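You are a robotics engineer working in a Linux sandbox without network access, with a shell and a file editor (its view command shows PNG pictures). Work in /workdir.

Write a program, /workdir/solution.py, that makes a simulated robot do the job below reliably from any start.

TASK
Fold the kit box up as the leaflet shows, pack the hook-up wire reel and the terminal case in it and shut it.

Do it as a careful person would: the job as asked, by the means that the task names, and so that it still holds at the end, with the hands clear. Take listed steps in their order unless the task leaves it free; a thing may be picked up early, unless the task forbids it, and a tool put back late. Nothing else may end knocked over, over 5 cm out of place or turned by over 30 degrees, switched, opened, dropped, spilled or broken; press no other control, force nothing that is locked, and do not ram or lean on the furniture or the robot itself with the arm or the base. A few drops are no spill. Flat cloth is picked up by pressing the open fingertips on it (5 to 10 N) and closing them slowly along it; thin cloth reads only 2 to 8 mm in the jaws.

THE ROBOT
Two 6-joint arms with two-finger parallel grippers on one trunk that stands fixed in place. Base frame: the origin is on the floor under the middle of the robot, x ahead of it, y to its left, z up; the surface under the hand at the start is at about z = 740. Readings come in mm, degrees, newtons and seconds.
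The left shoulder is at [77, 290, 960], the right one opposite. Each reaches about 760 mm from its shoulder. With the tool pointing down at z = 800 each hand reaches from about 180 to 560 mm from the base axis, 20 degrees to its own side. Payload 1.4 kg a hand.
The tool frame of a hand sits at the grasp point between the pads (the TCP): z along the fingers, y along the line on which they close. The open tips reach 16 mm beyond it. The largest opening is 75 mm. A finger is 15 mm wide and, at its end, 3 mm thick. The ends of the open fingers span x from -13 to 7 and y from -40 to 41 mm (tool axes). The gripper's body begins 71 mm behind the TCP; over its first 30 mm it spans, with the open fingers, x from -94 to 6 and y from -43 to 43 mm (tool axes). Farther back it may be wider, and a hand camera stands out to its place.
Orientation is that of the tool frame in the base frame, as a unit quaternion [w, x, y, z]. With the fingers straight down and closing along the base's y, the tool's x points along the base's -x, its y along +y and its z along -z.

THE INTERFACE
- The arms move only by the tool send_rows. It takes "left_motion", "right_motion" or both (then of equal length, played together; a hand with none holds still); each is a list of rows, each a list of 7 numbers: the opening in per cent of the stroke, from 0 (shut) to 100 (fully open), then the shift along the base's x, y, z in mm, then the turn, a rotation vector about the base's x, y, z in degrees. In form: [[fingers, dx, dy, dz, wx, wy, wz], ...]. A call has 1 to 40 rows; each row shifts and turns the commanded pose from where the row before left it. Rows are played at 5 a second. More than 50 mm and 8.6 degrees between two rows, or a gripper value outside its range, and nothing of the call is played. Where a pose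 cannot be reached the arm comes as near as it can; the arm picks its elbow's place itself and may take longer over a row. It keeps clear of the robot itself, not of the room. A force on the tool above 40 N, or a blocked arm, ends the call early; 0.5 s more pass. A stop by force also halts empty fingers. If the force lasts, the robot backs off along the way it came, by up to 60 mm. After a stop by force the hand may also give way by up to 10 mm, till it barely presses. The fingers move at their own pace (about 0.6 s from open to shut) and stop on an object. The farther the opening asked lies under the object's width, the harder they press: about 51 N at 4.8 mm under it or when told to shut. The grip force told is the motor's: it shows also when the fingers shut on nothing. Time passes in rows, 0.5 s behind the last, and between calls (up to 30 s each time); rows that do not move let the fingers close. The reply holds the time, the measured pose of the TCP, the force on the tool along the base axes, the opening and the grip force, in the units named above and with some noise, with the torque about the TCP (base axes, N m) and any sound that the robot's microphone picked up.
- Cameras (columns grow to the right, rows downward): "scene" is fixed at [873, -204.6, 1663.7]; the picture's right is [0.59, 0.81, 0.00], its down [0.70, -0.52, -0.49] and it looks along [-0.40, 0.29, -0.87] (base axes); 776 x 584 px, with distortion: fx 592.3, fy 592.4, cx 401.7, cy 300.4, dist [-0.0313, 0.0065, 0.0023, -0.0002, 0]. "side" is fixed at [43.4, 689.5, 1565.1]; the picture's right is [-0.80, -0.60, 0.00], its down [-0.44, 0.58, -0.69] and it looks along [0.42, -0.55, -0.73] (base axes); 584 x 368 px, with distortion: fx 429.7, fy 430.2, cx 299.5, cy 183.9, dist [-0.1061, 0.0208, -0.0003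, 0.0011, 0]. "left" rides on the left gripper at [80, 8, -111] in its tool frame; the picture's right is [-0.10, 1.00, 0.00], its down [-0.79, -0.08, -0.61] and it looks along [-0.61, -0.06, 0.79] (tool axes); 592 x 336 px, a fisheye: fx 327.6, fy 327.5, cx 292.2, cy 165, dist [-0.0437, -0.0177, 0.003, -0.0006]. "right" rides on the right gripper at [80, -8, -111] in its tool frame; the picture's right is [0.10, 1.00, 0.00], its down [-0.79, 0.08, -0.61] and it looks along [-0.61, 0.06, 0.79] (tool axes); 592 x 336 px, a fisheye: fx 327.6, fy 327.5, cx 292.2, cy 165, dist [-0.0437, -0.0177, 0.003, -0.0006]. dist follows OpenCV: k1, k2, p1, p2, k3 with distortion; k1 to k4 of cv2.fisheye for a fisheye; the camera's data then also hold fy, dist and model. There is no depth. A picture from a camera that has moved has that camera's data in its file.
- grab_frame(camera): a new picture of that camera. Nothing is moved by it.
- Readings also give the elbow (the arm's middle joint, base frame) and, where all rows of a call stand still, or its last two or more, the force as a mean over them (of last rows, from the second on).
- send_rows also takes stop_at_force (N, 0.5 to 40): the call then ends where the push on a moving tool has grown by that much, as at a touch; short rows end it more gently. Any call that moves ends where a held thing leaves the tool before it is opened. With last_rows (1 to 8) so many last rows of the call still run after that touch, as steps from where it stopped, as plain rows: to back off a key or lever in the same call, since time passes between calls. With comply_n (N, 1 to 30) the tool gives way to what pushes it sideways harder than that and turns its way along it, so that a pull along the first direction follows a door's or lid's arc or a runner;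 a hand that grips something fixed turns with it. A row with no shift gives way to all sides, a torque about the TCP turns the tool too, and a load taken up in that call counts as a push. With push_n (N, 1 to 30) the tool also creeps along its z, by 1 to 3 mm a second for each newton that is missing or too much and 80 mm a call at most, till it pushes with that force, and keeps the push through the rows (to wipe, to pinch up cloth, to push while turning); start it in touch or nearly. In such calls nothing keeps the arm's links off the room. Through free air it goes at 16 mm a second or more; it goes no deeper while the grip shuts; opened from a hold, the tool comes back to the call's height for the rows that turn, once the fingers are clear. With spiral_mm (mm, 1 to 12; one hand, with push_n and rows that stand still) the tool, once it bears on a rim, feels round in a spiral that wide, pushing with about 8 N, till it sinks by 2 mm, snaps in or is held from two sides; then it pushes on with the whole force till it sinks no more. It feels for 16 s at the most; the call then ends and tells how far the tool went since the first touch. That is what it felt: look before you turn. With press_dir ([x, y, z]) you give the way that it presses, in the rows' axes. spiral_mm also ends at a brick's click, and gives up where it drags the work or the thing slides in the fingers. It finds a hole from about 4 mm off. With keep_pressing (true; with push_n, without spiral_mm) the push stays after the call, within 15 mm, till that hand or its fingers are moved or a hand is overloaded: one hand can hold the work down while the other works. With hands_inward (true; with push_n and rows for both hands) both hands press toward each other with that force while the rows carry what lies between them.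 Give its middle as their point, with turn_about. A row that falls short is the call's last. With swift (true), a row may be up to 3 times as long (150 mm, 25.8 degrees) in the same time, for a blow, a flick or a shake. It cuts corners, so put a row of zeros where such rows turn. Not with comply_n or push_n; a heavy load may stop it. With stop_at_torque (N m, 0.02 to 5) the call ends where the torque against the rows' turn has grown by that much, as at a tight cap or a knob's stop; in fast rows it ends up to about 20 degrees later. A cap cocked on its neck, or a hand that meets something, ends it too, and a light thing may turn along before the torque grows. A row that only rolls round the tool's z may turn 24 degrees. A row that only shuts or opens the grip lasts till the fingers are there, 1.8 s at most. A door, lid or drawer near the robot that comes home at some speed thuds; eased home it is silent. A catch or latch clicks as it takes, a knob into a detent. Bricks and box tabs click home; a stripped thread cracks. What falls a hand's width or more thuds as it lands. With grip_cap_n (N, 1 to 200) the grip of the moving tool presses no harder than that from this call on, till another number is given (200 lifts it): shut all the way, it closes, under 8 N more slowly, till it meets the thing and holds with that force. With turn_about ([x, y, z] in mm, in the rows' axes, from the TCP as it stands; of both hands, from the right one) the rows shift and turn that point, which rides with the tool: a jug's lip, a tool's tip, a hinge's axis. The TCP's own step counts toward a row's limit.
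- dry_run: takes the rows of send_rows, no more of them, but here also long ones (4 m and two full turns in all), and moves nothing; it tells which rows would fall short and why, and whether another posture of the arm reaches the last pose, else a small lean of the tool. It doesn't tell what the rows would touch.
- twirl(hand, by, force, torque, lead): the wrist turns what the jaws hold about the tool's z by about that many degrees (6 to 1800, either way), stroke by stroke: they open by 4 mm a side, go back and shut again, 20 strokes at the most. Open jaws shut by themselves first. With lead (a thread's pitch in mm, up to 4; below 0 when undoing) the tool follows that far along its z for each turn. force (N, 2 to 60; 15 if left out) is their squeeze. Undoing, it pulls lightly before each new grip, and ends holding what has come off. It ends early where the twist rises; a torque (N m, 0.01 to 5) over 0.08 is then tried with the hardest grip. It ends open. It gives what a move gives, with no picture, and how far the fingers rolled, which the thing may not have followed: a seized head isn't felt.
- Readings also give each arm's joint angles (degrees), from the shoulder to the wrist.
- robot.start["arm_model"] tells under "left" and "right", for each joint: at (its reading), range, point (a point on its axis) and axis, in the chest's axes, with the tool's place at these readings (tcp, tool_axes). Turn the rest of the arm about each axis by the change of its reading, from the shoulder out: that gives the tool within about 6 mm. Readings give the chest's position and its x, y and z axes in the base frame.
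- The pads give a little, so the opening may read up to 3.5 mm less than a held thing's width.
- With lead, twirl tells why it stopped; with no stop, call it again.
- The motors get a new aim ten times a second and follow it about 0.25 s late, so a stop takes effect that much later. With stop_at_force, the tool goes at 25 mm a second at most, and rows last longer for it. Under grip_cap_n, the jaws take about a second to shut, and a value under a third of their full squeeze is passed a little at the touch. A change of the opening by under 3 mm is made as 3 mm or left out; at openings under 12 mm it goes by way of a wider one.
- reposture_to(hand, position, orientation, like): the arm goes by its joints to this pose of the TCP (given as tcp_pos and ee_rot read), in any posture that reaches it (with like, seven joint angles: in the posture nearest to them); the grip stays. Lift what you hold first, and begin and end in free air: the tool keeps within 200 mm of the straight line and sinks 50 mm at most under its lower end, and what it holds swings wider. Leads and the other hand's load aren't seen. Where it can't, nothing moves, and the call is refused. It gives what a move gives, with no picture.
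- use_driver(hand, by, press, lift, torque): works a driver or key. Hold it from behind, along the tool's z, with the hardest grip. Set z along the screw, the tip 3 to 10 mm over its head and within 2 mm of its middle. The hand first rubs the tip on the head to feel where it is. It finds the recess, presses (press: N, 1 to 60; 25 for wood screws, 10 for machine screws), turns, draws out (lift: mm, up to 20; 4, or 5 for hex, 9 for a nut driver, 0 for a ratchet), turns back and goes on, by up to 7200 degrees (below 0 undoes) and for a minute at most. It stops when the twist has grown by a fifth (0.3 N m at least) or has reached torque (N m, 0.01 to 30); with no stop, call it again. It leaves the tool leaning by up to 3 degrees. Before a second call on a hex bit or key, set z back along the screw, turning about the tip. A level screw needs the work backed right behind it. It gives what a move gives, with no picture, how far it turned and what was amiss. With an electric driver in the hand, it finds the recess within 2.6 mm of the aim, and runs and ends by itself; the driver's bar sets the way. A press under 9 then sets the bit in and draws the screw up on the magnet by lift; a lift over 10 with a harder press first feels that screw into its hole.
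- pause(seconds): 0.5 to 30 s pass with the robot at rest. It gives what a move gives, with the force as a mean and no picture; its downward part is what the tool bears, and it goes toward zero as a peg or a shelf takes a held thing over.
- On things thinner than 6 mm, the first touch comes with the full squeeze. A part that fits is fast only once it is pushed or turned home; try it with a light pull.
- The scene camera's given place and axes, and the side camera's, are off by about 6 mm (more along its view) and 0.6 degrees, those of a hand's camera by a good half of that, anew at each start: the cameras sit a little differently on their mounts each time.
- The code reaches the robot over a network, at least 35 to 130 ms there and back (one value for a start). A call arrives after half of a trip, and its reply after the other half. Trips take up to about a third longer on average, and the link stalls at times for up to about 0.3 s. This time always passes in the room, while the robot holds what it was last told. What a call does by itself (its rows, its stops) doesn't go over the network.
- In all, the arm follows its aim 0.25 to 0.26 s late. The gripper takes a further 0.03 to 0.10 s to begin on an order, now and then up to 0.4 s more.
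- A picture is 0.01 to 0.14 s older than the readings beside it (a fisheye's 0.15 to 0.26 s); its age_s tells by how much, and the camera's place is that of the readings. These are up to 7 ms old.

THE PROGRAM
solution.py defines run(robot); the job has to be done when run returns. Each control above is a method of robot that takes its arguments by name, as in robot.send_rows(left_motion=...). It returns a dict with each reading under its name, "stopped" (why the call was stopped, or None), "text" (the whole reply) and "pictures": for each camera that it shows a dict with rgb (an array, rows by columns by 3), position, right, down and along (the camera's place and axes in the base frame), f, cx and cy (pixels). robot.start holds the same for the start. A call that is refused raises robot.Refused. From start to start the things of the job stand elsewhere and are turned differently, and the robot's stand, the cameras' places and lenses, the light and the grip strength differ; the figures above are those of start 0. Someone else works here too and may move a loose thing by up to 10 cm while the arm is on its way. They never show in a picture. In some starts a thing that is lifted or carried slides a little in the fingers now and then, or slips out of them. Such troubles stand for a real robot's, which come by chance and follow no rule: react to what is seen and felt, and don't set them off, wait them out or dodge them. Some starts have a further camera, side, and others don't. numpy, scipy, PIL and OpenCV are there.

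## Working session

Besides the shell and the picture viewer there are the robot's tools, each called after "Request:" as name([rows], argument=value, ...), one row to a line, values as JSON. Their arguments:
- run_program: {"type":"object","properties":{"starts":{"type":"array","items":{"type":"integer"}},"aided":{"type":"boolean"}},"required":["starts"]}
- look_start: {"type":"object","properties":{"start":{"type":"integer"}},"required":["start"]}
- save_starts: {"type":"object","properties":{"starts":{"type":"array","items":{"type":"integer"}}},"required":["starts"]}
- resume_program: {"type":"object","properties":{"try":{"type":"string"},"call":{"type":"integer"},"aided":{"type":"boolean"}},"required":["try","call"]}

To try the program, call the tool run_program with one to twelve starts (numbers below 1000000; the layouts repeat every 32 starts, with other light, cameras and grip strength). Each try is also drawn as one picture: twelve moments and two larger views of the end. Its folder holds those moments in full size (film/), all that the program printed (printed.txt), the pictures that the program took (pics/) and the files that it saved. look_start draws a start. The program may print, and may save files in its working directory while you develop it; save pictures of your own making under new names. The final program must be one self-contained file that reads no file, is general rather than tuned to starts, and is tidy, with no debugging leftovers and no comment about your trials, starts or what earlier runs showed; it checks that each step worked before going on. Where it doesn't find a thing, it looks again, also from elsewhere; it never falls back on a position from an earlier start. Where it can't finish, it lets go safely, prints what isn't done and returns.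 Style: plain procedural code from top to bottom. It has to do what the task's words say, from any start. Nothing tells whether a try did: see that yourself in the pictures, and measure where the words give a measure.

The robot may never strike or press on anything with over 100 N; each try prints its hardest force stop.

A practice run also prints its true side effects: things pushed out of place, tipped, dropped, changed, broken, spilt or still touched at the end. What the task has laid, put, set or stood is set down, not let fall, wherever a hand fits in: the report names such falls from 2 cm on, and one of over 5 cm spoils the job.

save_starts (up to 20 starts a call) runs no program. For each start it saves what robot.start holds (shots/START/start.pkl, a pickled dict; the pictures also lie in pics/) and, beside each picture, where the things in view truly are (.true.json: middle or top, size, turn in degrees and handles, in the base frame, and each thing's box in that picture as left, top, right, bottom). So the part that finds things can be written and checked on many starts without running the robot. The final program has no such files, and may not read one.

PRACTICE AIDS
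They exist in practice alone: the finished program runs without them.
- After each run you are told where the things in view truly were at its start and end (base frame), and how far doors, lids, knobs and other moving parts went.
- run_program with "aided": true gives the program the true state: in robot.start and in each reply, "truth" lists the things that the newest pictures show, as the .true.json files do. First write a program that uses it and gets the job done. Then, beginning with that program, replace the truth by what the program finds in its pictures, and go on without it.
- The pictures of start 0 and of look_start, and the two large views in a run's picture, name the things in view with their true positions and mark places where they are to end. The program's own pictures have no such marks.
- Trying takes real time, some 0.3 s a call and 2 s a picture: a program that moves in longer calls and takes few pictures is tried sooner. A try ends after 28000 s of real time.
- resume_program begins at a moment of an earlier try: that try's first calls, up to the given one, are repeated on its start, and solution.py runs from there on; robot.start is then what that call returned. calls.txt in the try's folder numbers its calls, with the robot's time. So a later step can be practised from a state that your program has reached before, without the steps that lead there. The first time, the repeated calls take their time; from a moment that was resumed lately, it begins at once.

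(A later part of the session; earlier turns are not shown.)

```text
truly, at the start (base frame, mm): kit box middle [358.0, -81.0, 741.0], turned -85.0 degrees; hook-up wire reel middle [370.0, -334.0, 749.0], turned -76.0 degrees; kit box inside top [360.0, -81.0, 743.0], turned -85.0 degrees; terminal case middle [393.0, 171.0, 749.0], turned -74.0 degrees; kit box right side middle [368.0, -186.0, 741.0], turned to -0.0 degrees (shut 90.0, open 0.0); kit box right front ear middle [276.0, -194.0, 741.0], turned to -0.0 degrees (shut 90.0, open 0.0); kit box right back ear middle [458.0, -178.0, 741.0], turned to 0.0 degrees (shut 90.0, open 0.0); kit box left front ear middle [257.0, 16.0, 741.0], turned to -0.0 degrees (shut 90.0, open 0.0); kit box left side middle [349.0, 24.0, 741.0], turned to -0.0 degrees (shut 90.0, open 0.0); kit box front wall middle [268.0, -89.0, 741.0], turned to -0.0 degrees (shut 90.0, open 0.0); kit box back wall middle [449.0, -73.0, 741.0], turned to -0.0 degrees (shut 90.0, open 0.0); kit box wall top middle [241.0, -92.0, 741.0], turned to -0.0 degrees (shut 90.0, open 0.0); kit box inner wall middle [214.0, -94.0, 741.0], turned to -0.0 degrees (shut 90.0, open 0.0); kit box right lid wing middle [545.0, -160.0, 741.0], turned to 0.0 degrees (shut 90.0, open 0.0); kit box left back ear middle [439.0, 32.0, 741.0], turned to 0.0 degrees (shut 90.0, open 0.0); kit box lid middle [534.0, -65.0, 741.0], turned to -0.0 degrees (shut 90.0, open 0.0)
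truly, at the end (base frame, mm): kit box middle [404.0, -10.0, 741.0], turned -93.0 degrees; hook-up wire reel middle [405.0, -50.0, 752.0], turned -36.0 degrees; kit box inside top [405.0, -10.0, 743.0], turned -93.0 degrees; terminal case middle [407.0, 24.0, 752.0], turned -92.0 degrees; kit box right side middle [399.0, -91.0, 766.0], turned to 89.7 degrees (shut 90.0, open 0.0); kit box right lid wing middle [405.0, -85.0, 768.0], turned to 96.5 degrees (shut 90.0, open 0.0); kit box right front ear middle [337.0, -59.0, 766.0], turned to 89.6 degrees (shut 90.0, open 0.0); kit box left side middle [408.0, 71.0, 766.0], turned to 90.5 degrees (shut 90.0, open 0.0); kit box left front ear middle [343.0, 45.0, 765.0], turned to 89.6 degrees (shut 90.0, open 0.0); kit box left lid wing middle [413.0, 65.0, 768.0], turned to 93.7 degrees (shut 90.0, open 0.0); kit box wall top middle [340.0, -7.0, 790.0], turned to 87.9 degrees (shut 90.0, open 0.0); kit box right back ear middle [464.0, -68.0, 766.0], turned to 89.4 degrees (shut 90.0, open 0.0); kit box front wall middle [337.0, -6.0, 766.0], turned to 89.4 degrees (shut 90.0, open 0.0); kit box inner wall middle [344.0, -7.0, 766.0], turned to 91.2 degrees (shut 90.0, open 0.0); kit box lid flap middle [348.0, -7.0, 763.0], turned to 84.3 degrees (shut 90.0, open 0.0); kit box lid middle [410.0, -10.0, 786.0], turned to 95.4 degrees (shut 90.0, open 0.0)
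truly, parts that move: kit box right side turns from 90 (shut) to 0 (open) degrees: -0 at the start, -0 to 141.7 on the way, 89.7 at the end; kit box right front ear turns from 90 (shut) to 0 (open) degrees: -0 at the start, -15 to 150 on the way, 89.6 at the end; kit box right back ear turns from 90 (shut) to 0 (open) degrees: 0 at the start, -14.9 to 149 on the way, 89.4 at the end; kit box left front ear turns from 90 (shut) to 0 (open) degrees: -0 at the start, -17.1 to 152.4 on the way, 89.6 at the end; kit box left side turns from 90 (shut) to 0 (open) degrees: -0 at the start, -0 to 142.3 on the way, 90.5 at the end; kit box front wall turns from 90 (shut) to 0 (open) degrees: -0 at the start, -0 to 91.6 on the way, 89.4 at the end; kit box back wall turns from 90 (shut) to 0 (open) degrees: -0 at the start, -0.7 to 90.5 on the way, 87.7 at the end; kit box wall top turns from 90 (shut) to 0 (open) degrees: -0 at the start, -0 to 97.2 on the way, 87.9 at the end
The box is folded, packed and shut.

start 1033: the program ran to its end; ended at 837 s after 411 calls; force stops 0; side effects: none; picture: runs/085_start1033/film.png
truly, at the start (base frame, mm): kit box middle [466.0, 83.0, 741.0], turned -109.0 degrees; hook-up wire reel middle [391.0, -109.0, 749.0], turned -95.0 degrees; kit box inside top [468.0, 83.0, 743.0], turned -109.0 degrees; terminal case middle [397.0, 383.0, 749.0], turned -88.0 degrees; kit box left front ear middle [414.0, 214.0, 741.0], turned to -0.0 degrees (shut 90.0, open 0.0); kit box inner wall middle [329.0, 132.0, 741.0], turned to 0.0 degrees (shut 90.0, open 0.0); kit box wall top middle [355.0, 123.0, 741.0], turned to -0.0 degrees (shut 90.0, open 0.0); kit box front wall middle [380.0, 113.0, 741.0], turned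 to -0.0 degrees (shut 90.0, open 0.0); kit box left side middle [501.0, 183.0, 741.0], turned to -0.0 degrees (shut 90.0, open 0.0); kit box right front ear middle [344.0, 15.0, 741.0], turned to -0.0 degrees (shut 90.0, open 0.0); kit box right side middle [431.0, -16.0, 741.0], turned to -0.0 degrees (shut 90.0, open 0.0); kit box left back ear middle [586.0, 153.0, 741.0], turned to 0.0 degrees (shut 90.0, open 0.0); kit box back wall middle [552.0, 53.0, 741.0], turned to -0.0 degrees (shut 90.0, open 0.0); orange workshop t-shirt middle [659.0, -389.0, 776.0], its own corners (two of the hem, then the upper outer ends) [[663.0, -308.0, 742.0], [682.0, -384.0, 741.0], [561.0, -405.0, 741.0], [732.0, -328.0, 743.0]], the middle of its top edge [607.0, -479.0, 742.0], 17% lying open; kit box right back ear middle [516.0, -46.0, 741.0], turned to 0.0 degrees (shut 90.0, open 0.0)
truly, at the end (base frame, mm): kit box middle [403.0, -4.0, 741.0], turned -94.0 degrees; hook-up wire reel middle [402.0, -38.0, 752.0], turned -94.0 degrees; kit box inside top [405.0, -5.0, 743.0], turned -94.0 degrees; terminal case middle [409.0, 25.0, 752.0], turned -94.0 degrees; kit box right side middle [397.0, -86.0, 766.0], turned to 89.6 degrees (shut 90.0, open 0.0); kit box left front ear middle [344.0, 52.0, 766.0], turned to 89.6 degrees (shut 90.0, open 0.0); kit box left side middle [409.0, 77.0, 766.0], turned to 89.6 degrees (shut 90.0, open 0.0); kit box right lid wing middle [402.0, -80.0, 770.0], turned to 96.3 degrees (shut 90.0, open 0.0); kit box left lid wing middle [413.0, 71.0, 770.0], turned to 95.0 degrees (shut 90.0, open 0.0); kit box right front ear middle [336.0, -52.0, 766.0], turned to 89.6 degrees (shut 90.0, open 0.0); kit box wall top middle [340.0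, 0.0, 790.0], turned to 89.0 degrees (shut 90.0, open 0.0); kit box front wall middle [336.0, 0.0, 766.0], turned to 89.4 degrees (shut 90.0, open 0.0); kit box inner wall middle [344.0, 0.0, 766.0], turned to 90.2 degrees (shut 90.0, open 0.0); kit box lid flap middle [348.0, 0.0, 767.0], turned to 86.0 degrees (shut 90.0, open 0.0); kit box right back ear middle [462.0, -64.0, 766.0], turned to 89.4 degrees (shut 90.0, open 0.0); kit box left back ear middle [470.0, 46.0, 766.0], turned to 89.4 degrees (shut 90.0, open 0.0)
truly, parts that move: kit box left front ear turns from 90 (shut) to 0 (open) degrees: -0 at the start, -18.7 to 150 on the way, 89.6 at the end; kit box inner wall turns from 90 (shut) to 0 (open) degrees: 0 at the start, 0 to 102.9 on the way, 90.2 at the end; kit box wall top turns from 90 (shut) to 0 (open) degrees: -0 at the start, -0 to 96.6 on the way, 89 at the end; kit box front wall turns from 90 (shut) to 0 (open) degrees: -0 at the start, -0 to 91.5 on the way, 89.4 at the end; kit box left side turns from 90 (shut) to 0 (open) degrees: -0 at the start, -0 to 142.9 on the way, 89.6 at the end; kit box right front ear turns from 90 (shut) to 0 (open) degrees: -0 at the start, -17.1 to 146.3 on the way, 89.6 at the end; kit box right side turns from 90 (shut) to 0 (open) degrees: -0 at the start, -0 to 142.3 on the way, 89.6 at the end; kit box left back ear turns from 90 (shut) to 0 (open) degrees: 0 at the start, -18.7 to 150.2 on the way, 89.4 at the end
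The box is folded, packed and shut.

start 1034: the program ran to its end; ended at 843 s after 390 calls; force stops 0; side effects: none; picture: runs/085_start1034/film.png
truly, at the start (base frame, mm): kit box middle [432.0, 89.0, 741.0], turned -55.0 degrees; hook-up wire reel middle [287.0, -124.0, 749.0], turned -93.0 degrees; kit box inside top [433.0, 90.0, 743.0], turned -55.0 degrees; terminal case middle [299.0, 383.0, 749.0], turned -73.0 degrees; kit box left side middle [371.0, 176.0, 741.0], turned to -0.0 degrees (shut 90.0, open 0.0); kit box left back ear middle [445.0, 228.0, 741.0], turned to 0.0 degrees (shut 90.0, open 0.0); kit box left front ear middle [296.0, 123.0, 741.0], turned to -0.0 degrees (shut 90.0, open 0.0); kit box left lid wing middle [524.0, 270.0, 741.0], turned to 0.0 degrees (shut 90.0, open 0.0); kit box back wall middle [506.0, 142.0, 741.0], turned to -0.0 degrees (shut 90.0, open 0.0); kit box front wall middle [358.0, 37.0, 741.0], turned to -0.0 degrees (shut 90.0, open 0.0); kit box lid middle [576.0, 191.0, 741.0], turned to -0.0 degrees (shut 90.0, open 0.0); kit box wall top middle [335.0, 21.0, 741.0], turned to -0.0 degrees (shut 90.0, open 0.0); orange workshop t-shirt middle [559.0, -388.0, 776.0], its own corners (two of the hem, then the upper outer ends) [[564.0, -308.0, 742.0], [582.0, -384.0, 741.0], [461.0, -405.0, 741.0], [632.0, -328.0, 743.0]], the middle of its top edge [507.0, -479.0, 742.0], 17% lying open; kit box inner wall middle [313.0, 6.0, 741.0], turned to 0.0 degrees (shut 90.0, open 0.0); kit box lid flap middle [642.0, 237.0, 741.0], turned to 0.0 degrees (shut 90.0, open 0.0); kit box right side middle [493.0, 3.0, 741.0], turned to -0.0 degrees (shut 90.0, open 0.0)
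truly, at the end (base frame, mm): kit box middle [404.0, 0.0, 741.0], turned -95.0 degrees; kit box inside top [405.0, 0.0, 743.0], turned -95.0 degrees; terminal case middle [406.0, 39.0, 752.0], turned -95.0 degrees; kit box right side middle [396.0, -81.0, 766.0], turned to 89.7 degrees (shut 90.0, open 0.0); kit box right lid wing middle [402.0, -75.0, 769.0], turned to 95.4 degrees (shut 90.0, open 0.0); kit box left front ear middle [345.0, 58.0, 766.0], turned to 89.6 degrees (shut 90.0, open 0.0); kit box left side middle [411.0, 82.0, 766.0], turned to 89.9 degrees (shut 90.0, open 0.0); kit box right front ear middle [336.0, -46.0, 766.0], turned to 89.6 degrees (shut 90.0, open 0.0); kit box left lid wing middle [415.0, 75.0, 769.0], turned to 93.8 degrees (shut 90.0, open 0.0); orange workshop t-shirt middle [559.0, -388.0, 776.0], its own corners (two of the hem, then the upper outer ends) [[564.0, -308.0, 742.0], [582.0, -384.0, 741.0], [461.0, -405.0, 741.0], [632.0, -328.0, 743.0]], the middle of its top edge [507.0, -479.0, 742.0], 17% lying open; kit box wall top middle [340.0, 6.0, 790.0], turned to 88.2 degrees (shut 90.0, open 0.0); kit box right back ear middle [462.0, -60.0, 766.0], turned to 89.4 degrees (shut 90.0, open 0.0); kit box front wall middle [337.0, 6.0, 766.0], turned to 89.4 degrees (shut 90.0, open 0.0); kit box inner wall middle [344.0, 5.0, 766.0], turned to 91.0 degrees (shut 90.0, open 0.0); kit box lid flap middle [349.0, 5.0, 764.0], turned to 84.6 degrees (shut 90.0, open 0.0); kit box lid middle [411.0, 0.0, 787.0], turned to 95.1 degrees (shut 90.0, open 0.0)
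truly, parts that move: kit box left side turns from 90 (shut) to 0 (open) degrees: -0 at the start, -0 to 141.8 on the way, 89.9 at the end; kit box left back ear turns from 90 (shut) to 0 (open) degrees: 0 at the start, -15.3 to 149.8 on the way, 89.4 at the end; kit box left front ear turns from 90 (shut) to 0 (open) degrees: -0 at the start, -15.4 to 148.3 on the way, 89.6 at the end; kit box left lid wing turns from 90 (shut) to 0 (open) degrees: 0 at the start, -0.5 to 163.2 on the way, 93.8 at the end; kit box back wall turns from 90 (shut) to 0 (open) degrees: -0 at the start, -0.8 to 90.5 on the way, 87.6 at the end; kit box front wall turns from 90 (shut) to 0 (open) degrees: -0 at the start, -0 to 91.5 on the way, 89.4 at the end; kit box lid turns from 90 (shut) to 0 (open) degrees: -0 at the start, -0.1 to 95.1 on the way, 95.1 at the end; kit box wall top turns from 90 (shut) to 0 (open) degrees: -0 at the start, -0 to 97.8 on the way, 88.2 at the end
The box is folded, packed and shut.

start 1035: the program ran to its end; ended at 855 s after 427 calls; force stops 0; side effects: none; picture: runs/085_start1035/film.png
truly, at the start (base frame, mm): kit box middle [335.0, -8.0, 741.0], turned -116.0 degrees; hook-up wire reel middle [314.0, -240.0, 749.0], turned -81.0 degrees; kit box inside top [337.0, -9.0, 743.0], turned -116.0 degrees; terminal case middle [296.0, 277.0, 749.0], turned -117.0 degrees; kit box right side middle [289.0, -103.0, 741.0], turned to -0.0 degrees (shut 90.0, open 0.0); kit box right front ear middle [206.0, -63.0, 741.0], turned to -0.0 degrees (shut 90.0, open 0.0); kit box left front ear middle [297.0, 127.0, 741.0], turned to -0.0 degrees (shut 90.0, open 0.0); kit box left side middle [381.0, 87.0, 741.0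], turned to -0.0 degrees (shut 90.0, open 0.0); kit box front wall middle [253.0, 31.0, 741.0], turned to -0.0 degrees (shut 90.0, open 0.0); kit box wall top middle [229.0, 43.0, 741.0], turned to -0.0 degrees (shut 90.0, open 0.0); kit box right back ear middle [371.0, -142.0, 741.0], turned to 0.0 degrees (shut 90.0, open 0.0); kit box inner wall middle [204.0, 55.0, 741.0], turned to 0.0 degrees (shut 90.0, open 0.0); kit box back wall middle [417.0, -47.0, 741.0], turned to -0.0 degrees (shut 90.0, open 0.0); kit box left back ear middle [462.0, 48.0, 741.0], turned to 0.0 degrees (shut 90.0, open 0.0); kit box right lid wing middle [456.0, -171.0, 741.0], turned to 0.0 degrees (shut 90.0, open 0.0); kit box lid middle [494.0, -84.0, 741.0], turned to -0.0 degrees (shut 90.0, open 0.0)
truly, at the end (base frame, mm): kit box middle [389.0, -6.0, 741.0], turned -95.0 degrees; kit box inside top [391.0, -7.0, 743.0], turned -95.0 degrees; terminal case middle [392.0, 27.0, 752.0], turned 84.0 degrees; kit box right side middle [382.0, -88.0, 766.0], turned to 89.7 degrees (shut 90.0, open 0.0); kit box right lid wing middle [388.0, -82.0, 768.0], turned to 95.5 degrees (shut 90.0, open 0.0); kit box right front ear middle [322.0, -53.0, 766.0], turned to 89.6 degrees (shut 90.0, open 0.0); kit box left front ear middle [330.0, 51.0, 766.0], turned to 89.6 degrees (shut 90.0, open 0.0); kit box left side middle [396.0, 75.0, 766.0], turned to 89.7 degrees (shut 90.0, open 0.0); kit box left lid wing middle [400.0, 68.0, 768.0], turned to 95.0 degrees (shut 90.0, open 0.0); kit box wall top middle [326.0, -1.0, 790.0], turned to 87.7 degrees (shut 90.0, open 0.0); kit box front wall middle [323.0, -1.0, 766.0], turned to 89.4 degrees (shut 90.0, open 0.0); kit box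 inner wall middle [330.0, -1.0, 766.0], turned to 91.4 degrees (shut 90.0, open 0.0); kit box lid middle [396.0, -7.0, 786.0], turned to 94.9 degrees (shut 90.0, open 0.0); kit box lid flap middle [334.0, -2.0, 764.0], turned to 84.9 degrees (shut 90.0, open 0.0); kit box left back ear middle [457.0, 43.0, 766.0], turned to 89.4 degrees (shut 90.0, open 0.0); orange workshop t-shirt middle [559.0, -488.0, 776.0], its own corners (two of the hem, then the upper outer ends) [[564.0, -408.0, 742.0], [582.0, -484.0, 741.0], [461.0, -505.0, 741.0], [632.0, -428.0, 743.0]], the middle of its top edge [507.0, -579.0, 742.0], 17% lying open
truly, parts that move: kit box right side turns from 90 (shut) to 0 (open) degrees: -0 at the start, -0 to 143.2 on the way, 89.7 at the end; kit box right front ear turns from 90 (shut) to 0 (open) degrees: -0 at the start, -19.7 to 151.4 on the way, 89.6 at the end; kit box left front ear turns from 90 (shut) to 0 (open) degrees: -0 at the start, -16.3 to 152.2 on the way, 89.6 at the end; kit box left side turns from 90 (shut) to 0 (open) degrees: -0 at the start, -0 to 142 on the way, 89.7 at the end; kit box front wall turns from 90 (shut) to 0 (open) degrees: -0 at the start, -0 to 91.3 on the way, 89.4 at the end; kit box wall top turns from 90 (shut) to 0 (open) degrees: -0 at the start, -0 to 88.2 on the way, 87.7 at the end; kit box right back ear turns from 90 (shut) to 0 (open) degrees: 0 at the start, -19.6 to 151.2 on the way, 89.5 at the end; kit box inner wall turns from 90 (shut) to 0 (open) degrees: 0 at the start, 0 to 108.7 on the way, 91.4 at the end
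The box is folded, packed and shut.
```

```bash
cd /workdir && cat runs/085_start1026/printed.txt && tail -75 runs/085_start1026/calls.txt | cut -c1-220 && grep -n "^def " task.py
```

```text
Setback in trying to pack the reel: a pose is out of reach.
Setback in trying to pack the reel: a pose is out of reach.
Setback in trying to pack the reel: a pose is out of reach.
Setback in trying to pack the reel: a pose is out of reach.
Stopped: a step went wrong too often. Not done: pack the reel; pack the case; shut the lid; take the hands clear.
377 783.3 s grab_frame
378 784.2 s send_rows
379 785.0 s send_rows
380 785.9 s send_rows
381 788.0 s send_rows
382 790.2 s send_rows
383 791.0 s reposture_to
384 792.0 s reposture_to
385 793.8 s send_rows
386 794.9 s send_rows
387 795.0 s grab_frame
388 795.1 s grab_frame
389 796.6 s send_rows
390 796.8 s grab_frame
391 797.0 s grab_frame
392 799.0 s send_rows
393 799.1 s grab_frame
394 799.3 s grab_frame
395 804.3 s send_rows
396 804.4 s grab_frame
397 804.6 s grab_frame
398 806.7 s send_rows
399 806.8 s grab_frame
400 807.0 s grab_frame
401 808.4 s send_rows
402 808.6 s grab_frame
403 808.7 s grab_frame
404 810.8 s send_rows
405 811.0 s grab_frame
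406 811.1 s grab_frame
407 814.0 s send_rows
408 814.1 s grab_frame
409 815.6 s send_rows
410 815.7 s grab_frame
411 816.6 s send_rows
412 817.5 s send_rows
413 818.7 s send_rows
414 820.5 s send_rows
415 822.6 s send_rows
416 823.4 s reposture_to
417 824.3 s reposture_to
418 826.1 s send_rows
419 827.2 s send_rows
420 827.3 s grab_frame
421 827.5 s grab_frame
422 828.9 s send_rows
423 829.1 s grab_frame
424 829.2 s grab_frame
425 831.3 s send_rows
426 831.4 s grab_frame
427 831.5 s grab_frame
428 837.4 s send_rows
429 837.6 s grab_frame
430 837.8 s grab_frame
431 839.9 s send_rows
432 840.0 s grab_frame
433 840.1 s grab_frame
434 841.6 s send_rows
435 841.8 s grab_frame
436 841.9 s grab_frame
437 844.0 s send_rows
438 844.1 s grab_frame
439 844.2 s grab_frame
440 847.1 s send_rows
441 847.2 s grab_frame
442 848.7 s send_rows
443 848.8 s grab_frame
444 849.7 s send_rows
445 850.5 s send_rows
446 851.4 s send_rows
447 853.4 s send_rows
448 855.7 s send_rows
449 856.5 s reposture_to
450 857.4 s reposture_to
451 859.2 s send_rows
4:def part(side, name):
8:def lean(out=0, back=0, roll=0):
14:def corner_drop(R, width=0):
19:def park(h):
23:def raised(h, mm):
29:def lift_off(h):
34:def check_pinch(h):
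38:def withdraw():
56:def bench(x, rightmost=-75):
69:def look_round(spots):
78:def view_box(unsure=None):
91:def seek_box():
103:def find_blank():
109:def survey():
126:def ring(radius):
131:def frame_of(u, v):
142:def seek_item(name, cams, middle, span):
149:def find_items(names=(REEL, CASE)):
160:def map_table():
170:def over_item(h, pose, width, height, down=0):
176:def handy(h, pose, free, near=None):
183:def pick(h, name):
203:def check_held(h, name):
207:def put(h, name, pose, floor, height):
221:def hand_for(name):
228:def clear_item(name):
238:def in_box(name):
243:def inside(name):
248:def pack(name, other):
264:def centre_blank():
292:def shift_tray(h, to):
315:def bring_box(x, rightmost=-75):
325:def press_base(h, force, spot=(3, 16)):
333:def set_after(angle):
338:def on_side(angle, r):
344:def prise_side(h, press):
377:def bend_side(h, goal, hold=0):
410:def view_side(h):
416:def fold_side(h):
438:def bulge(R, normal, rise):
445:def push_ear(h, end, name):
468:def straighten_side(h):
476:def fold_ear(h, end):
492:def ready_front(x):
499:def tip_tray():
540:def on_inner(wall, top, inner, r):
547:def roll_front():
584:def clinch_front():
619:def press_front(v):
638:def lock_front():
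671:def on_lid(h, name, spot, R, wall, lid, tab, width, force=(0, 0, 0), bend=0, tilt=0, off=0, finger=0):
683:def on_wing(h, wall, lid, wing, width, **load):
687:def over_edge(h, v, depth, spare, force=(0, 0, 0), wall=WALL):
692:def pinch(h, jaws, start=75):
701:def let_go(*hands):
707:def braced(h, path, **options):
714:def view_lid(unsure=None):
720:def raise_back():
769:def crease_lid():
793:def hold_flap(h, from_side):
807:def twist_wing(h, start):
817:def squeeze_wing(h, depth):
829:def unclamp(h):
836:def bend_wing(h):
850:def fold_wing(h):
858:def fold_flap():
889:def lid_point(wall, lid, flap, along, down=0):
897:def bracket(wall, lid, forward=0, down=0, along=46, gap=0, aside=0):
908:def lower_lid():
934:def tuck_flap():
960:def is_shut():
964:def shut_lid():
980:def finish():
1014:def attempt(what, tries, step, *args):
1032:def run(robot):
1046:def setback(trouble):
1050:def probe(tag):
1054:def note(*a):
```

View /workdir/runs/085_start1026/film.png

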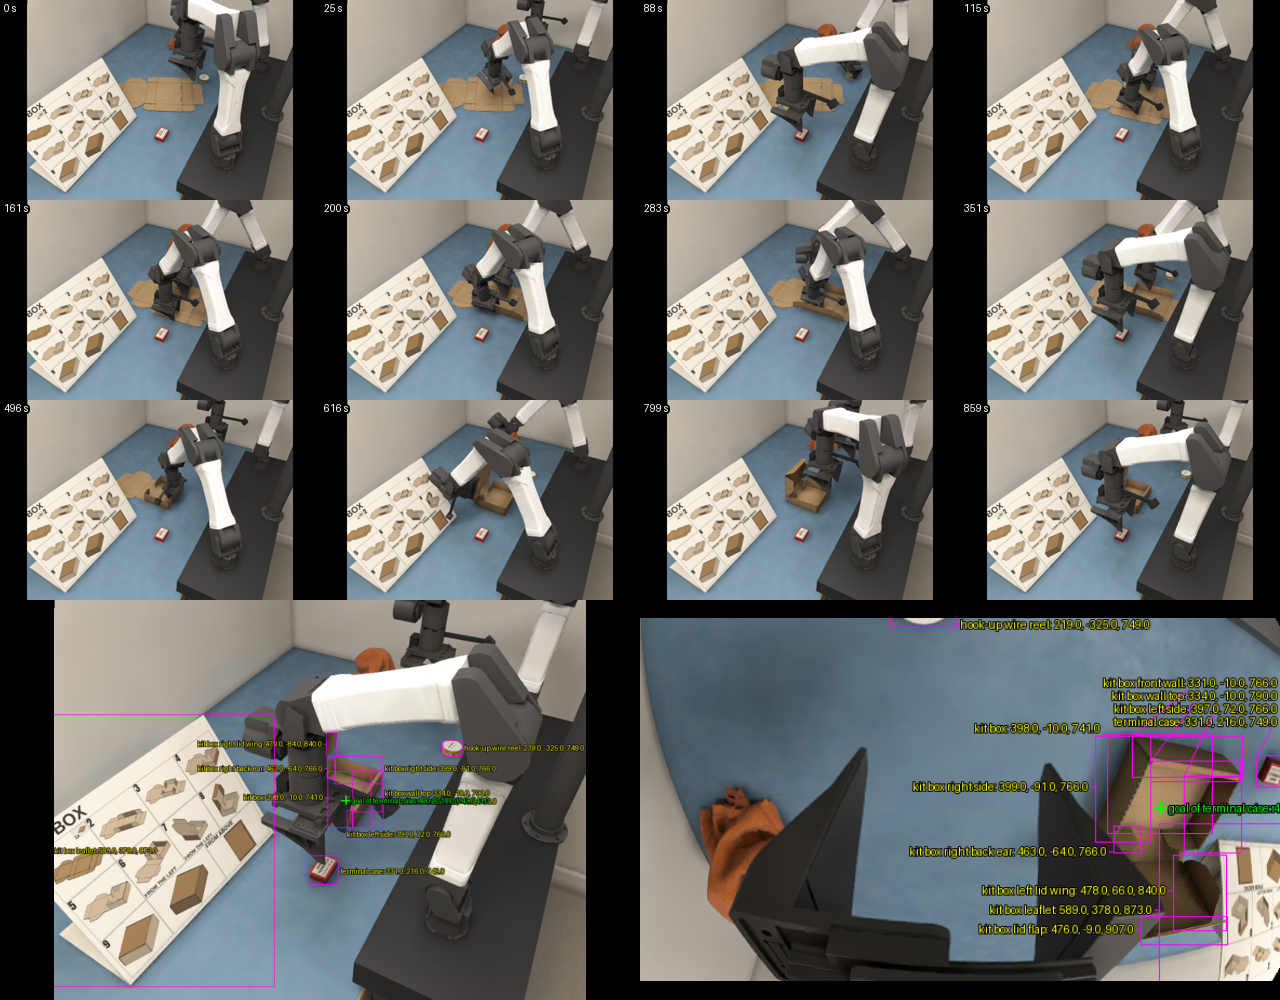

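```bash
cd /workdir && sed -n 1,325p task.py
```

```text
from core import *
# ---------------------------------------------------------------- common moves

def part(side, name):
    return f"{NAME[side]} {name}"


def lean(out=0, back=0, roll=0):
    """Tool axes for the left hand: its top leans out to its own side and back toward the robot,
    and its body is rolled toward the other hand."""
    return rx(-out) @ ry(-back) @ rz(-roll) @ DOWN


def corner_drop(R, width=0):
    """How far the lowest corner of the fingertips lies under their middle."""
    return 5.5 * abs(R[2, 0]) + (width / 2 + 3) * abs(R[2, 1])


def park(h):
    return way(vec(280, 300, 930), DOWN, 75, side=h, frame=ROOM)


def raised(h, mm):
    """The waypoint straight above a hand, free of load."""
    p, R, width, _ = here(h)
    return p + [0, 0, mm], R, width, np.zeros(6)


def lift_off(h):
    move({h: [raised(h, 0), raised(h, 90)]})
    resync(h)


def check_pinch(h):
    check(1 < width_of(h) < 5, f"the {NAME[h]} hand has no hold of the card")


def withdraw():
    """Sets down what the hands hold, lets go, and takes them up and clear."""
    paths = {}
    for h in NAME:
        (p, R), width, idle = true_pose(h, read_joints(h)), S.arm[h].width, np.zeros(6)
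        holds = width_of(h) > width + 1
        p, free = p - [0, 0, S.aloft * holds], 75 if width_of(h) > 6 else 24 if holds else width
        out = p + np.maximum(-45 * R[:, 2], [min(10, 360 - p[0]), -45, 14])
        paths[h] = [(p, R, width, idle)] + [(at, R, free, idle) for at in (p, out, vec(*out[:2], max(out[2], 900)))]
    S.aloft = 0
    for stage in zip(*paths.values()):
        with suppress(Setback):
            move({h: [goal] for h, goal in zip(NAME, stage)}, speed=12, rest=2)
    for h in NAME:
        resync(h)
    move({h: [park(h)] for h in NAME}, spin=8, grip_cap_n=200)


def bench(x, rightmost=-75):
    """The box's place at a distance x: as near the middle as the clutter on the table leaves room for box and hands."""
    ys = np.arange(rightmost, 31, 5)
    u, v = S.clutter[:, 0] - x, S.clutter[:, 1] - ys[:, None]
    in_the_way = (u < 300) & (v > -290) & (v < np.interp(u, [140, 160, 250, 270], [180, 140, 140, 100]))
    return vec(x, ys[np.argmin(in_the_way.sum(1) + abs(ys + 15) / 10)], 0)


# ---------------------------------------------------------------- looking round

LOOKOUTS = ((280, 300, 930), (365, 270, 930), (260, 130, 970)), ((340, 130, 940), (370, 400, 930), (260, 400, 930))


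def look_round(spots):
    """Pictures of the table from both hands."""
    cams = []
    for spot in spots:
        move({h: [way(vec(*spot), DOWN, 75, side=h, frame=ROOM)] for h in NAME}, speed=35, spin=8, rest=1)
        cams += [picture(h) for h in NAME]
    return cams


def view_box(unsure=None):
    """Looks at the whole box with both hands; unsure names creases, and the angles that they may have."""
    frame = vec(*np.clip(S.x[BOX][:2], (385, -50), (450, 30)), TABLE), np.eye(3)
    R = lean(out=10, back=25 + 0.15 * np.clip(S.x[BOX][0] - frame[0][0], -120, 80))
    move({h: [way(vec(-95, 115, 175), R, 75, side=h, frame=frame)] for h in NAME}, spin=8, rest=1)
    doubt_box(6, 3)
    for h in NAME:
        resync(h)
    first = RIGHT if unsure and ("right" in unsure[0][0]) != ("wing" in unsure[0][0]) else LEFT
    look(first, WIDE, unsure, least=0.25)
    look(-first, WIDE)


def seek_box():
    """Searches the whole table for the box."""
    for spots in LOOKOUTS:
        finds = [search(cam, box_marks(), vec(420, 0, 0), (180, 270, 60), (18, 18, 7.5)) for cam in look_round(spots)]
        pose, score = max(finds, key=lambda found: found[1])
        if score > 0.4:
            S.x[BOX] = pose
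            doubt_box(30, 10)
            return
    raise GiveUp("the box isn't to be seen")


def find_blank():
    seek_box()
    look(LEFT, WIDE)
    look(RIGHT, WIDE)


def survey():
    """Sees the blank from several sides with each hand, to learn where the hands really are."""
    frame = vec(*np.clip(S.x[BOX][:2], (380, -25), (410, 0)), TABLE), np.eye(3)
    for h in NAME:
        move({-h: [park(-h)], h: [way(vec(0, 0, 150), lean(back=10), 75, side=h, frame=frame)]}, speed=35, rest=1)
        find_fingertips(look(h, WIDE))
        for p, R in (((-30, 40, 90), lean(20, 0, 80)), ((20, 0, 70), lean(8, 25, -20)), ((-40, 0, 70), lean(25, 10, 30))):
            move({h: [way(vec(*p), R, 75, side=h, frame=frame)]}, speed=35, spin=8, rest=1)
            find_fingertips(look(h))
    move({h: [park(h)] for h in NAME}, speed=35)


# ---------------------------------------------------------------- the reel and the case

REEL, CASE = "hook-up wire reel", "terminal case"


def ring(radius):
    around = np.arange(0, 360, 20)
    return np.c_[radius * cos(around), radius * sin(around), np.full(len(around), 18)]


def frame_of(u, v):
    points = grid((-u, u, u / 2), (-v, v, v / 3), (18, 18, 1))
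    return points[(abs(points[:, 0]) > u - 1) | (abs(points[:, 1]) > v - 1)]


MARKS = {REEL: [(ring(22.5), "white", 1), (ring(29.5), "white", -1), (ring(22.5), "red", -2)],
         CASE: [(frame_of(13.5, 22.5), "white", 0.5), (frame_of(18, 27), "red", 0.5), (frame_of(18, 27), "white", -0.3),
                (frame_of(7, 14), "red", -0.5)]}
THICKNESS = {REEL: 52, CASE: 40}


def seek_item(name, cams, middle, span):
    """Where an item lies (x, y, turn), or None."""
    finds = [search(cam, MARKS[name], vec(*middle[:2], 0), (*span, 90 * (name == CASE)), (4, 4, 12)) for cam in cams]
    pose, score = max(finds, key=lambda found: found[1])
    return vec(*pose[:2], (pose[2] + 90) % 180 - 90) if score > 0.5 else None


def find_items(names=(REEL, CASE)):
    """Looks round for items, and gives the pictures."""
    cams = []
    for spots in LOOKOUTS:
        cams += look_round(spots)
        S.item.update({name: seek_item(name, cams, (390, 0), (180, 520)) for name in names})
        if all(S.item[name] is not None for name in names):
            return cams
    raise GiveUp(f"the {' or the '.join(names)} isn't to be seen")


def map_table():
    """Finds the items, and notes the other spots of the table that no picture shows as free."""
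    spots = grid((450, 760, 10), (-380, 220, 10), (TABLE, TABLE, 1))
    free = np.max([seen_at(cam, cam["table"] + cam["card"], spots[None])[0] for cam in find_items()], 0) > 0.4
    for pose in S.item.values():
        free |= np.linalg.norm(spots[:, :2] - pose[:2], axis=1) < 60
    S.clutter = spots[~free]
    note(f"{S.item} clutter {len(S.clutter)} bench {bench(345)} {bench(448)}")


def over_item(h, pose, width, height, down=0):
    """A waypoint with the jaws across an item's short side."""
    frame = vec(*pose[:2], TABLE), rz(pose[2])
    return way(vec(0, 0, 5.5 + height), lean(out=12, roll=90), width, (0, 0, -down), side=h, frame=frame)


def handy(h, pose, free, near=None):
    """An item's pose with a turn that suits the wrist: any if the turn is free, else its own or the opposite one."""
    bearing = np.arctan2(h * pose[1] - 290, pose[0] - 77) / RAD
    near = h * (bearing + 73) if near is None else near
    return vec(*pose[:2], h * max(0, bearing + 35) if free else (pose[2] - near + 90) % 180 + near - 90)


def pick(h, name):
    """Goes down on an item step by step, following it if it moves; takes it and lifts it a little."""
    pose, S.item[name] = S.item[name], None
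    move({-h: [park(-h)], h: [over_item(h, handy(h, pose, True), 75, 120)]}, speed=35, spin=8, rest=1)
    heights = [120, 65, 30, 0]
    for _ in range(8):
        seen = seek_item(name, [picture(h)], pose, (120, 120))
        check(seen is not None, f"the {name} isn't where it was")
        if np.linalg.norm((seen - pose)[:2]) < 0.15 * heights[0] + 2:
            heights.pop(0)
        pose = handy(h, seen, name == REEL, pose[2] if heights[0] < 65 else None)
        note(f"{name} {pose} {heights}")
        move({h: [over_item(h, pose, 75, heights[0])]}, speed=25 if heights[0] else 8, spin=8, rest=1)
        if not heights[0]:
            break
    move({h: [over_item(h, pose, THICKNESS[name] - 12, heights[0])]}, rest=4)
    check_held(h, name)
    move({h: [over_item(h, pose, THICKNESS[name] - 12, 15)]}, speed=10, carrying=True)


def check_held(h, name):
    check(abs(width_of(h) - THICKNESS[name] + 2) < 5, f"the {name} isn't in the hand")


def put(h, name, pose, floor, height):
    """Carries the held item at a height to a pose, and sets it down."""
    grip, S.aloft = THICKNESS[name] - 12, height - floor
    move({h: [raised(h, height - 15), over_item(h, pose, grip, height)]}, spin=8, carrying=True)
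    check_held(h, name)
    S.aloft = 0
    move({h: [over_item(h, pose, grip, floor + 10)]}, speed=12, carrying=True)
    move({h: [over_item(h, pose, grip, floor), over_item(h, pose, grip, floor, 2)]}, speed=4, rest=1, carrying=True)
    move({h: [over_item(h, pose, THICKNESS[name] + 16, floor, 1)]}, rest=2)
    move({h: [over_item(h, pose, THICKNESS[name] + 16, 40), over_item(h, pose, 75, 110)]}, speed=18, rest=1)
    S.item[name] = seek_item(name, [picture(h)], pose, (60, 60))
    check(S.item[name] is not None, f"the {name} isn't where it was put")


def hand_for(name):
    """The hand on an item's side of the box; looks for the item if its place isn't known."""
    if S.item[name] is None:
        find_items([name])
    return LEFT if S.item[name][1] > S.x[BOX][1] else RIGHT


def clear_item(name):
    """Moves an item out of the way of the blank and the hands."""
    h = hand_for(name)
    aside = max(h * bench(345)[1], h * bench(448)[1], h * S.x[BOX][1] - 15) + 235
    if h * S.item[name][1] < aside - 10 or S.item[name][0] > 345:
        pick(h, name)
        put(h, name, handy(h, vec(300, h * (aside + 15)), True), 0, 30)
        move({h: [park(h)]}, speed=35, spin=8)


def in_box(name):
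    """An item's place in the box's frame."""
    return rz(-S.x[BOX][2])[:2, :2] @ (S.item[name] - S.x[BOX])[:2]


def inside(name):
    """Whether an item lies in the box, clear of where the wings and the flap come down."""
    return np.all(abs(in_box(name) - [5, 0]) < [28, 41])


def pack(name, other):
    """Sets an item down in the half of the box that is free."""
    h = hand_for(name)
    half = -np.sign(in_box(other)[1]) if inside(other) else h
    pick(h, name)
    origin, B = box_frame()
    put(h, name, vec(*(origin + B @ vec(2, half * (38 if name == REEL else 36), 0))[:2], S.x[BOX][2]), 3, 64)
    note(f"packed {in_box(name)}")
    check(inside(name) and np.linalg.norm(in_box(name) - in_box(other)) > 50, f"the {name} doesn't lie in its place")


# ---------------------------------------------------------------- the tray

FRONT_END, BACK_END = -1, 1


def centre_blank():
    """Slides the blank under two fingertips to where both hands reach all of it."""
    def finger(h, spot, height, force=(0, 0, 0)):
        away = spot - S.arm[h].points[0]
        R = turn(unit([away[1], -away[0], 0]) * np.interp(np.linalg.norm(away[:2]), [300, 500], [8, 26])) @ DOWN
        return way(spot + [0, 0, height + corner_drop(R)], R, 0, force, frame=ROOM)

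    for _ in range(16):
        (origin, B), off = box_frame(), bench(345) - S.x[BOX]
        if np.linalg.norm(off[:2]) < 7 and abs(off[2]) < 4:
            return
        grips = {h: vec(np.clip(385 - origin[0], -35, 30), 85 * h, 3) for h in NAME}
        spots = {h: origin + B @ g for h, g in grips.items()}
        off *= min(1, 35 / max(np.linalg.norm([*off[:2], 0] + (rz(off[2]) - np.eye(3)) @ B @ g) for g in grips.values()))
        shifts = {h: [*off[:2], 0] + (rz(off[2]) - np.eye(3)) @ B @ g for h, g in grips.items()}
        ends = {h: spots[h] + shifts[h] * (1.25 + 8 / (np.linalg.norm(shifts[h]) + 2)) for h in NAME}
        pull = {h: 3.5 * shifts[h] / (np.linalg.norm(shifts[h]) + 2) - [0, 0, 6] for h in NAME}
        move({h: [finger(h, spots[h], 60), finger(h, spots[h], 10)] for h in NAME})
        move({h: [finger(h, spots[h], 0), finger(h, spots[h], 0, pull[h]), finger(h, ends[h], 0, pull[h]),
                  finger(h, ends[h], 0)] for h in NAME}, speed=6)
        move({h: [finger(h, ends[h], 90)] for h in NAME}, rest=1)
        S.x[BOX] += off
        doubt_box(8, 3)
        look(LEFT, WIDE)
        look(RIGHT)
    raise Setback("the blank doesn't slide into reach")


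def shift_tray(h, to):
    """Takes the tray by a side that stands, and sets it down at a place."""
    out = 90 - fold(part(h, "side"))
    u, back = (-25, 18) if fold("back wall") > 30 else (0, 10)

    def jaws(width, height=0):
        return way(vec(u, 81.5 + (20 + height) * sin(out), 20 + height), lean(out=out, back=back), width, side=h)

    move({-h: [park(-h)], h: [jaws(26, 100)]}, spin=8)
    move({h: [jaws(26, 50)]}, rest=1)
    look(h)
    move({h: [jaws(26)]}, speed=10)
    move({h: [jaws(0)]}, rest=4)
    check_pinch(h)
    lifted = jaws(0, 3)
    S.x[BOX] = to
    move({h: [lifted, jaws(0, 3), jaws(0)]}, speed=8, rest=1, carrying=True)
    move({h: [jaws(26), jaws(26), jaws(26, 10), jaws(26, 100)]}, rest=1)
    doubt_box(3, 2)
    look(h, WIDE)
    check(np.all(abs(S.x[BOX] - to) < [15, 15, 7]), "the tray isn't in its place")


def bring_box(x, rightmost=-75):
    """Brings the box to its place at a distance x, unless it is there."""
    to, standing = bench(x, rightmost), [h for h in (RIGHT, LEFT) if fold(part(h, "side")) > 75]
    if np.any(abs(S.x[BOX] - to) > [20, 25, 10]):
        if standing:
            shift_tray(standing[0], to)
        else:
            centre_blank()


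def press_base(h, force, spot=(3, 16)):
```

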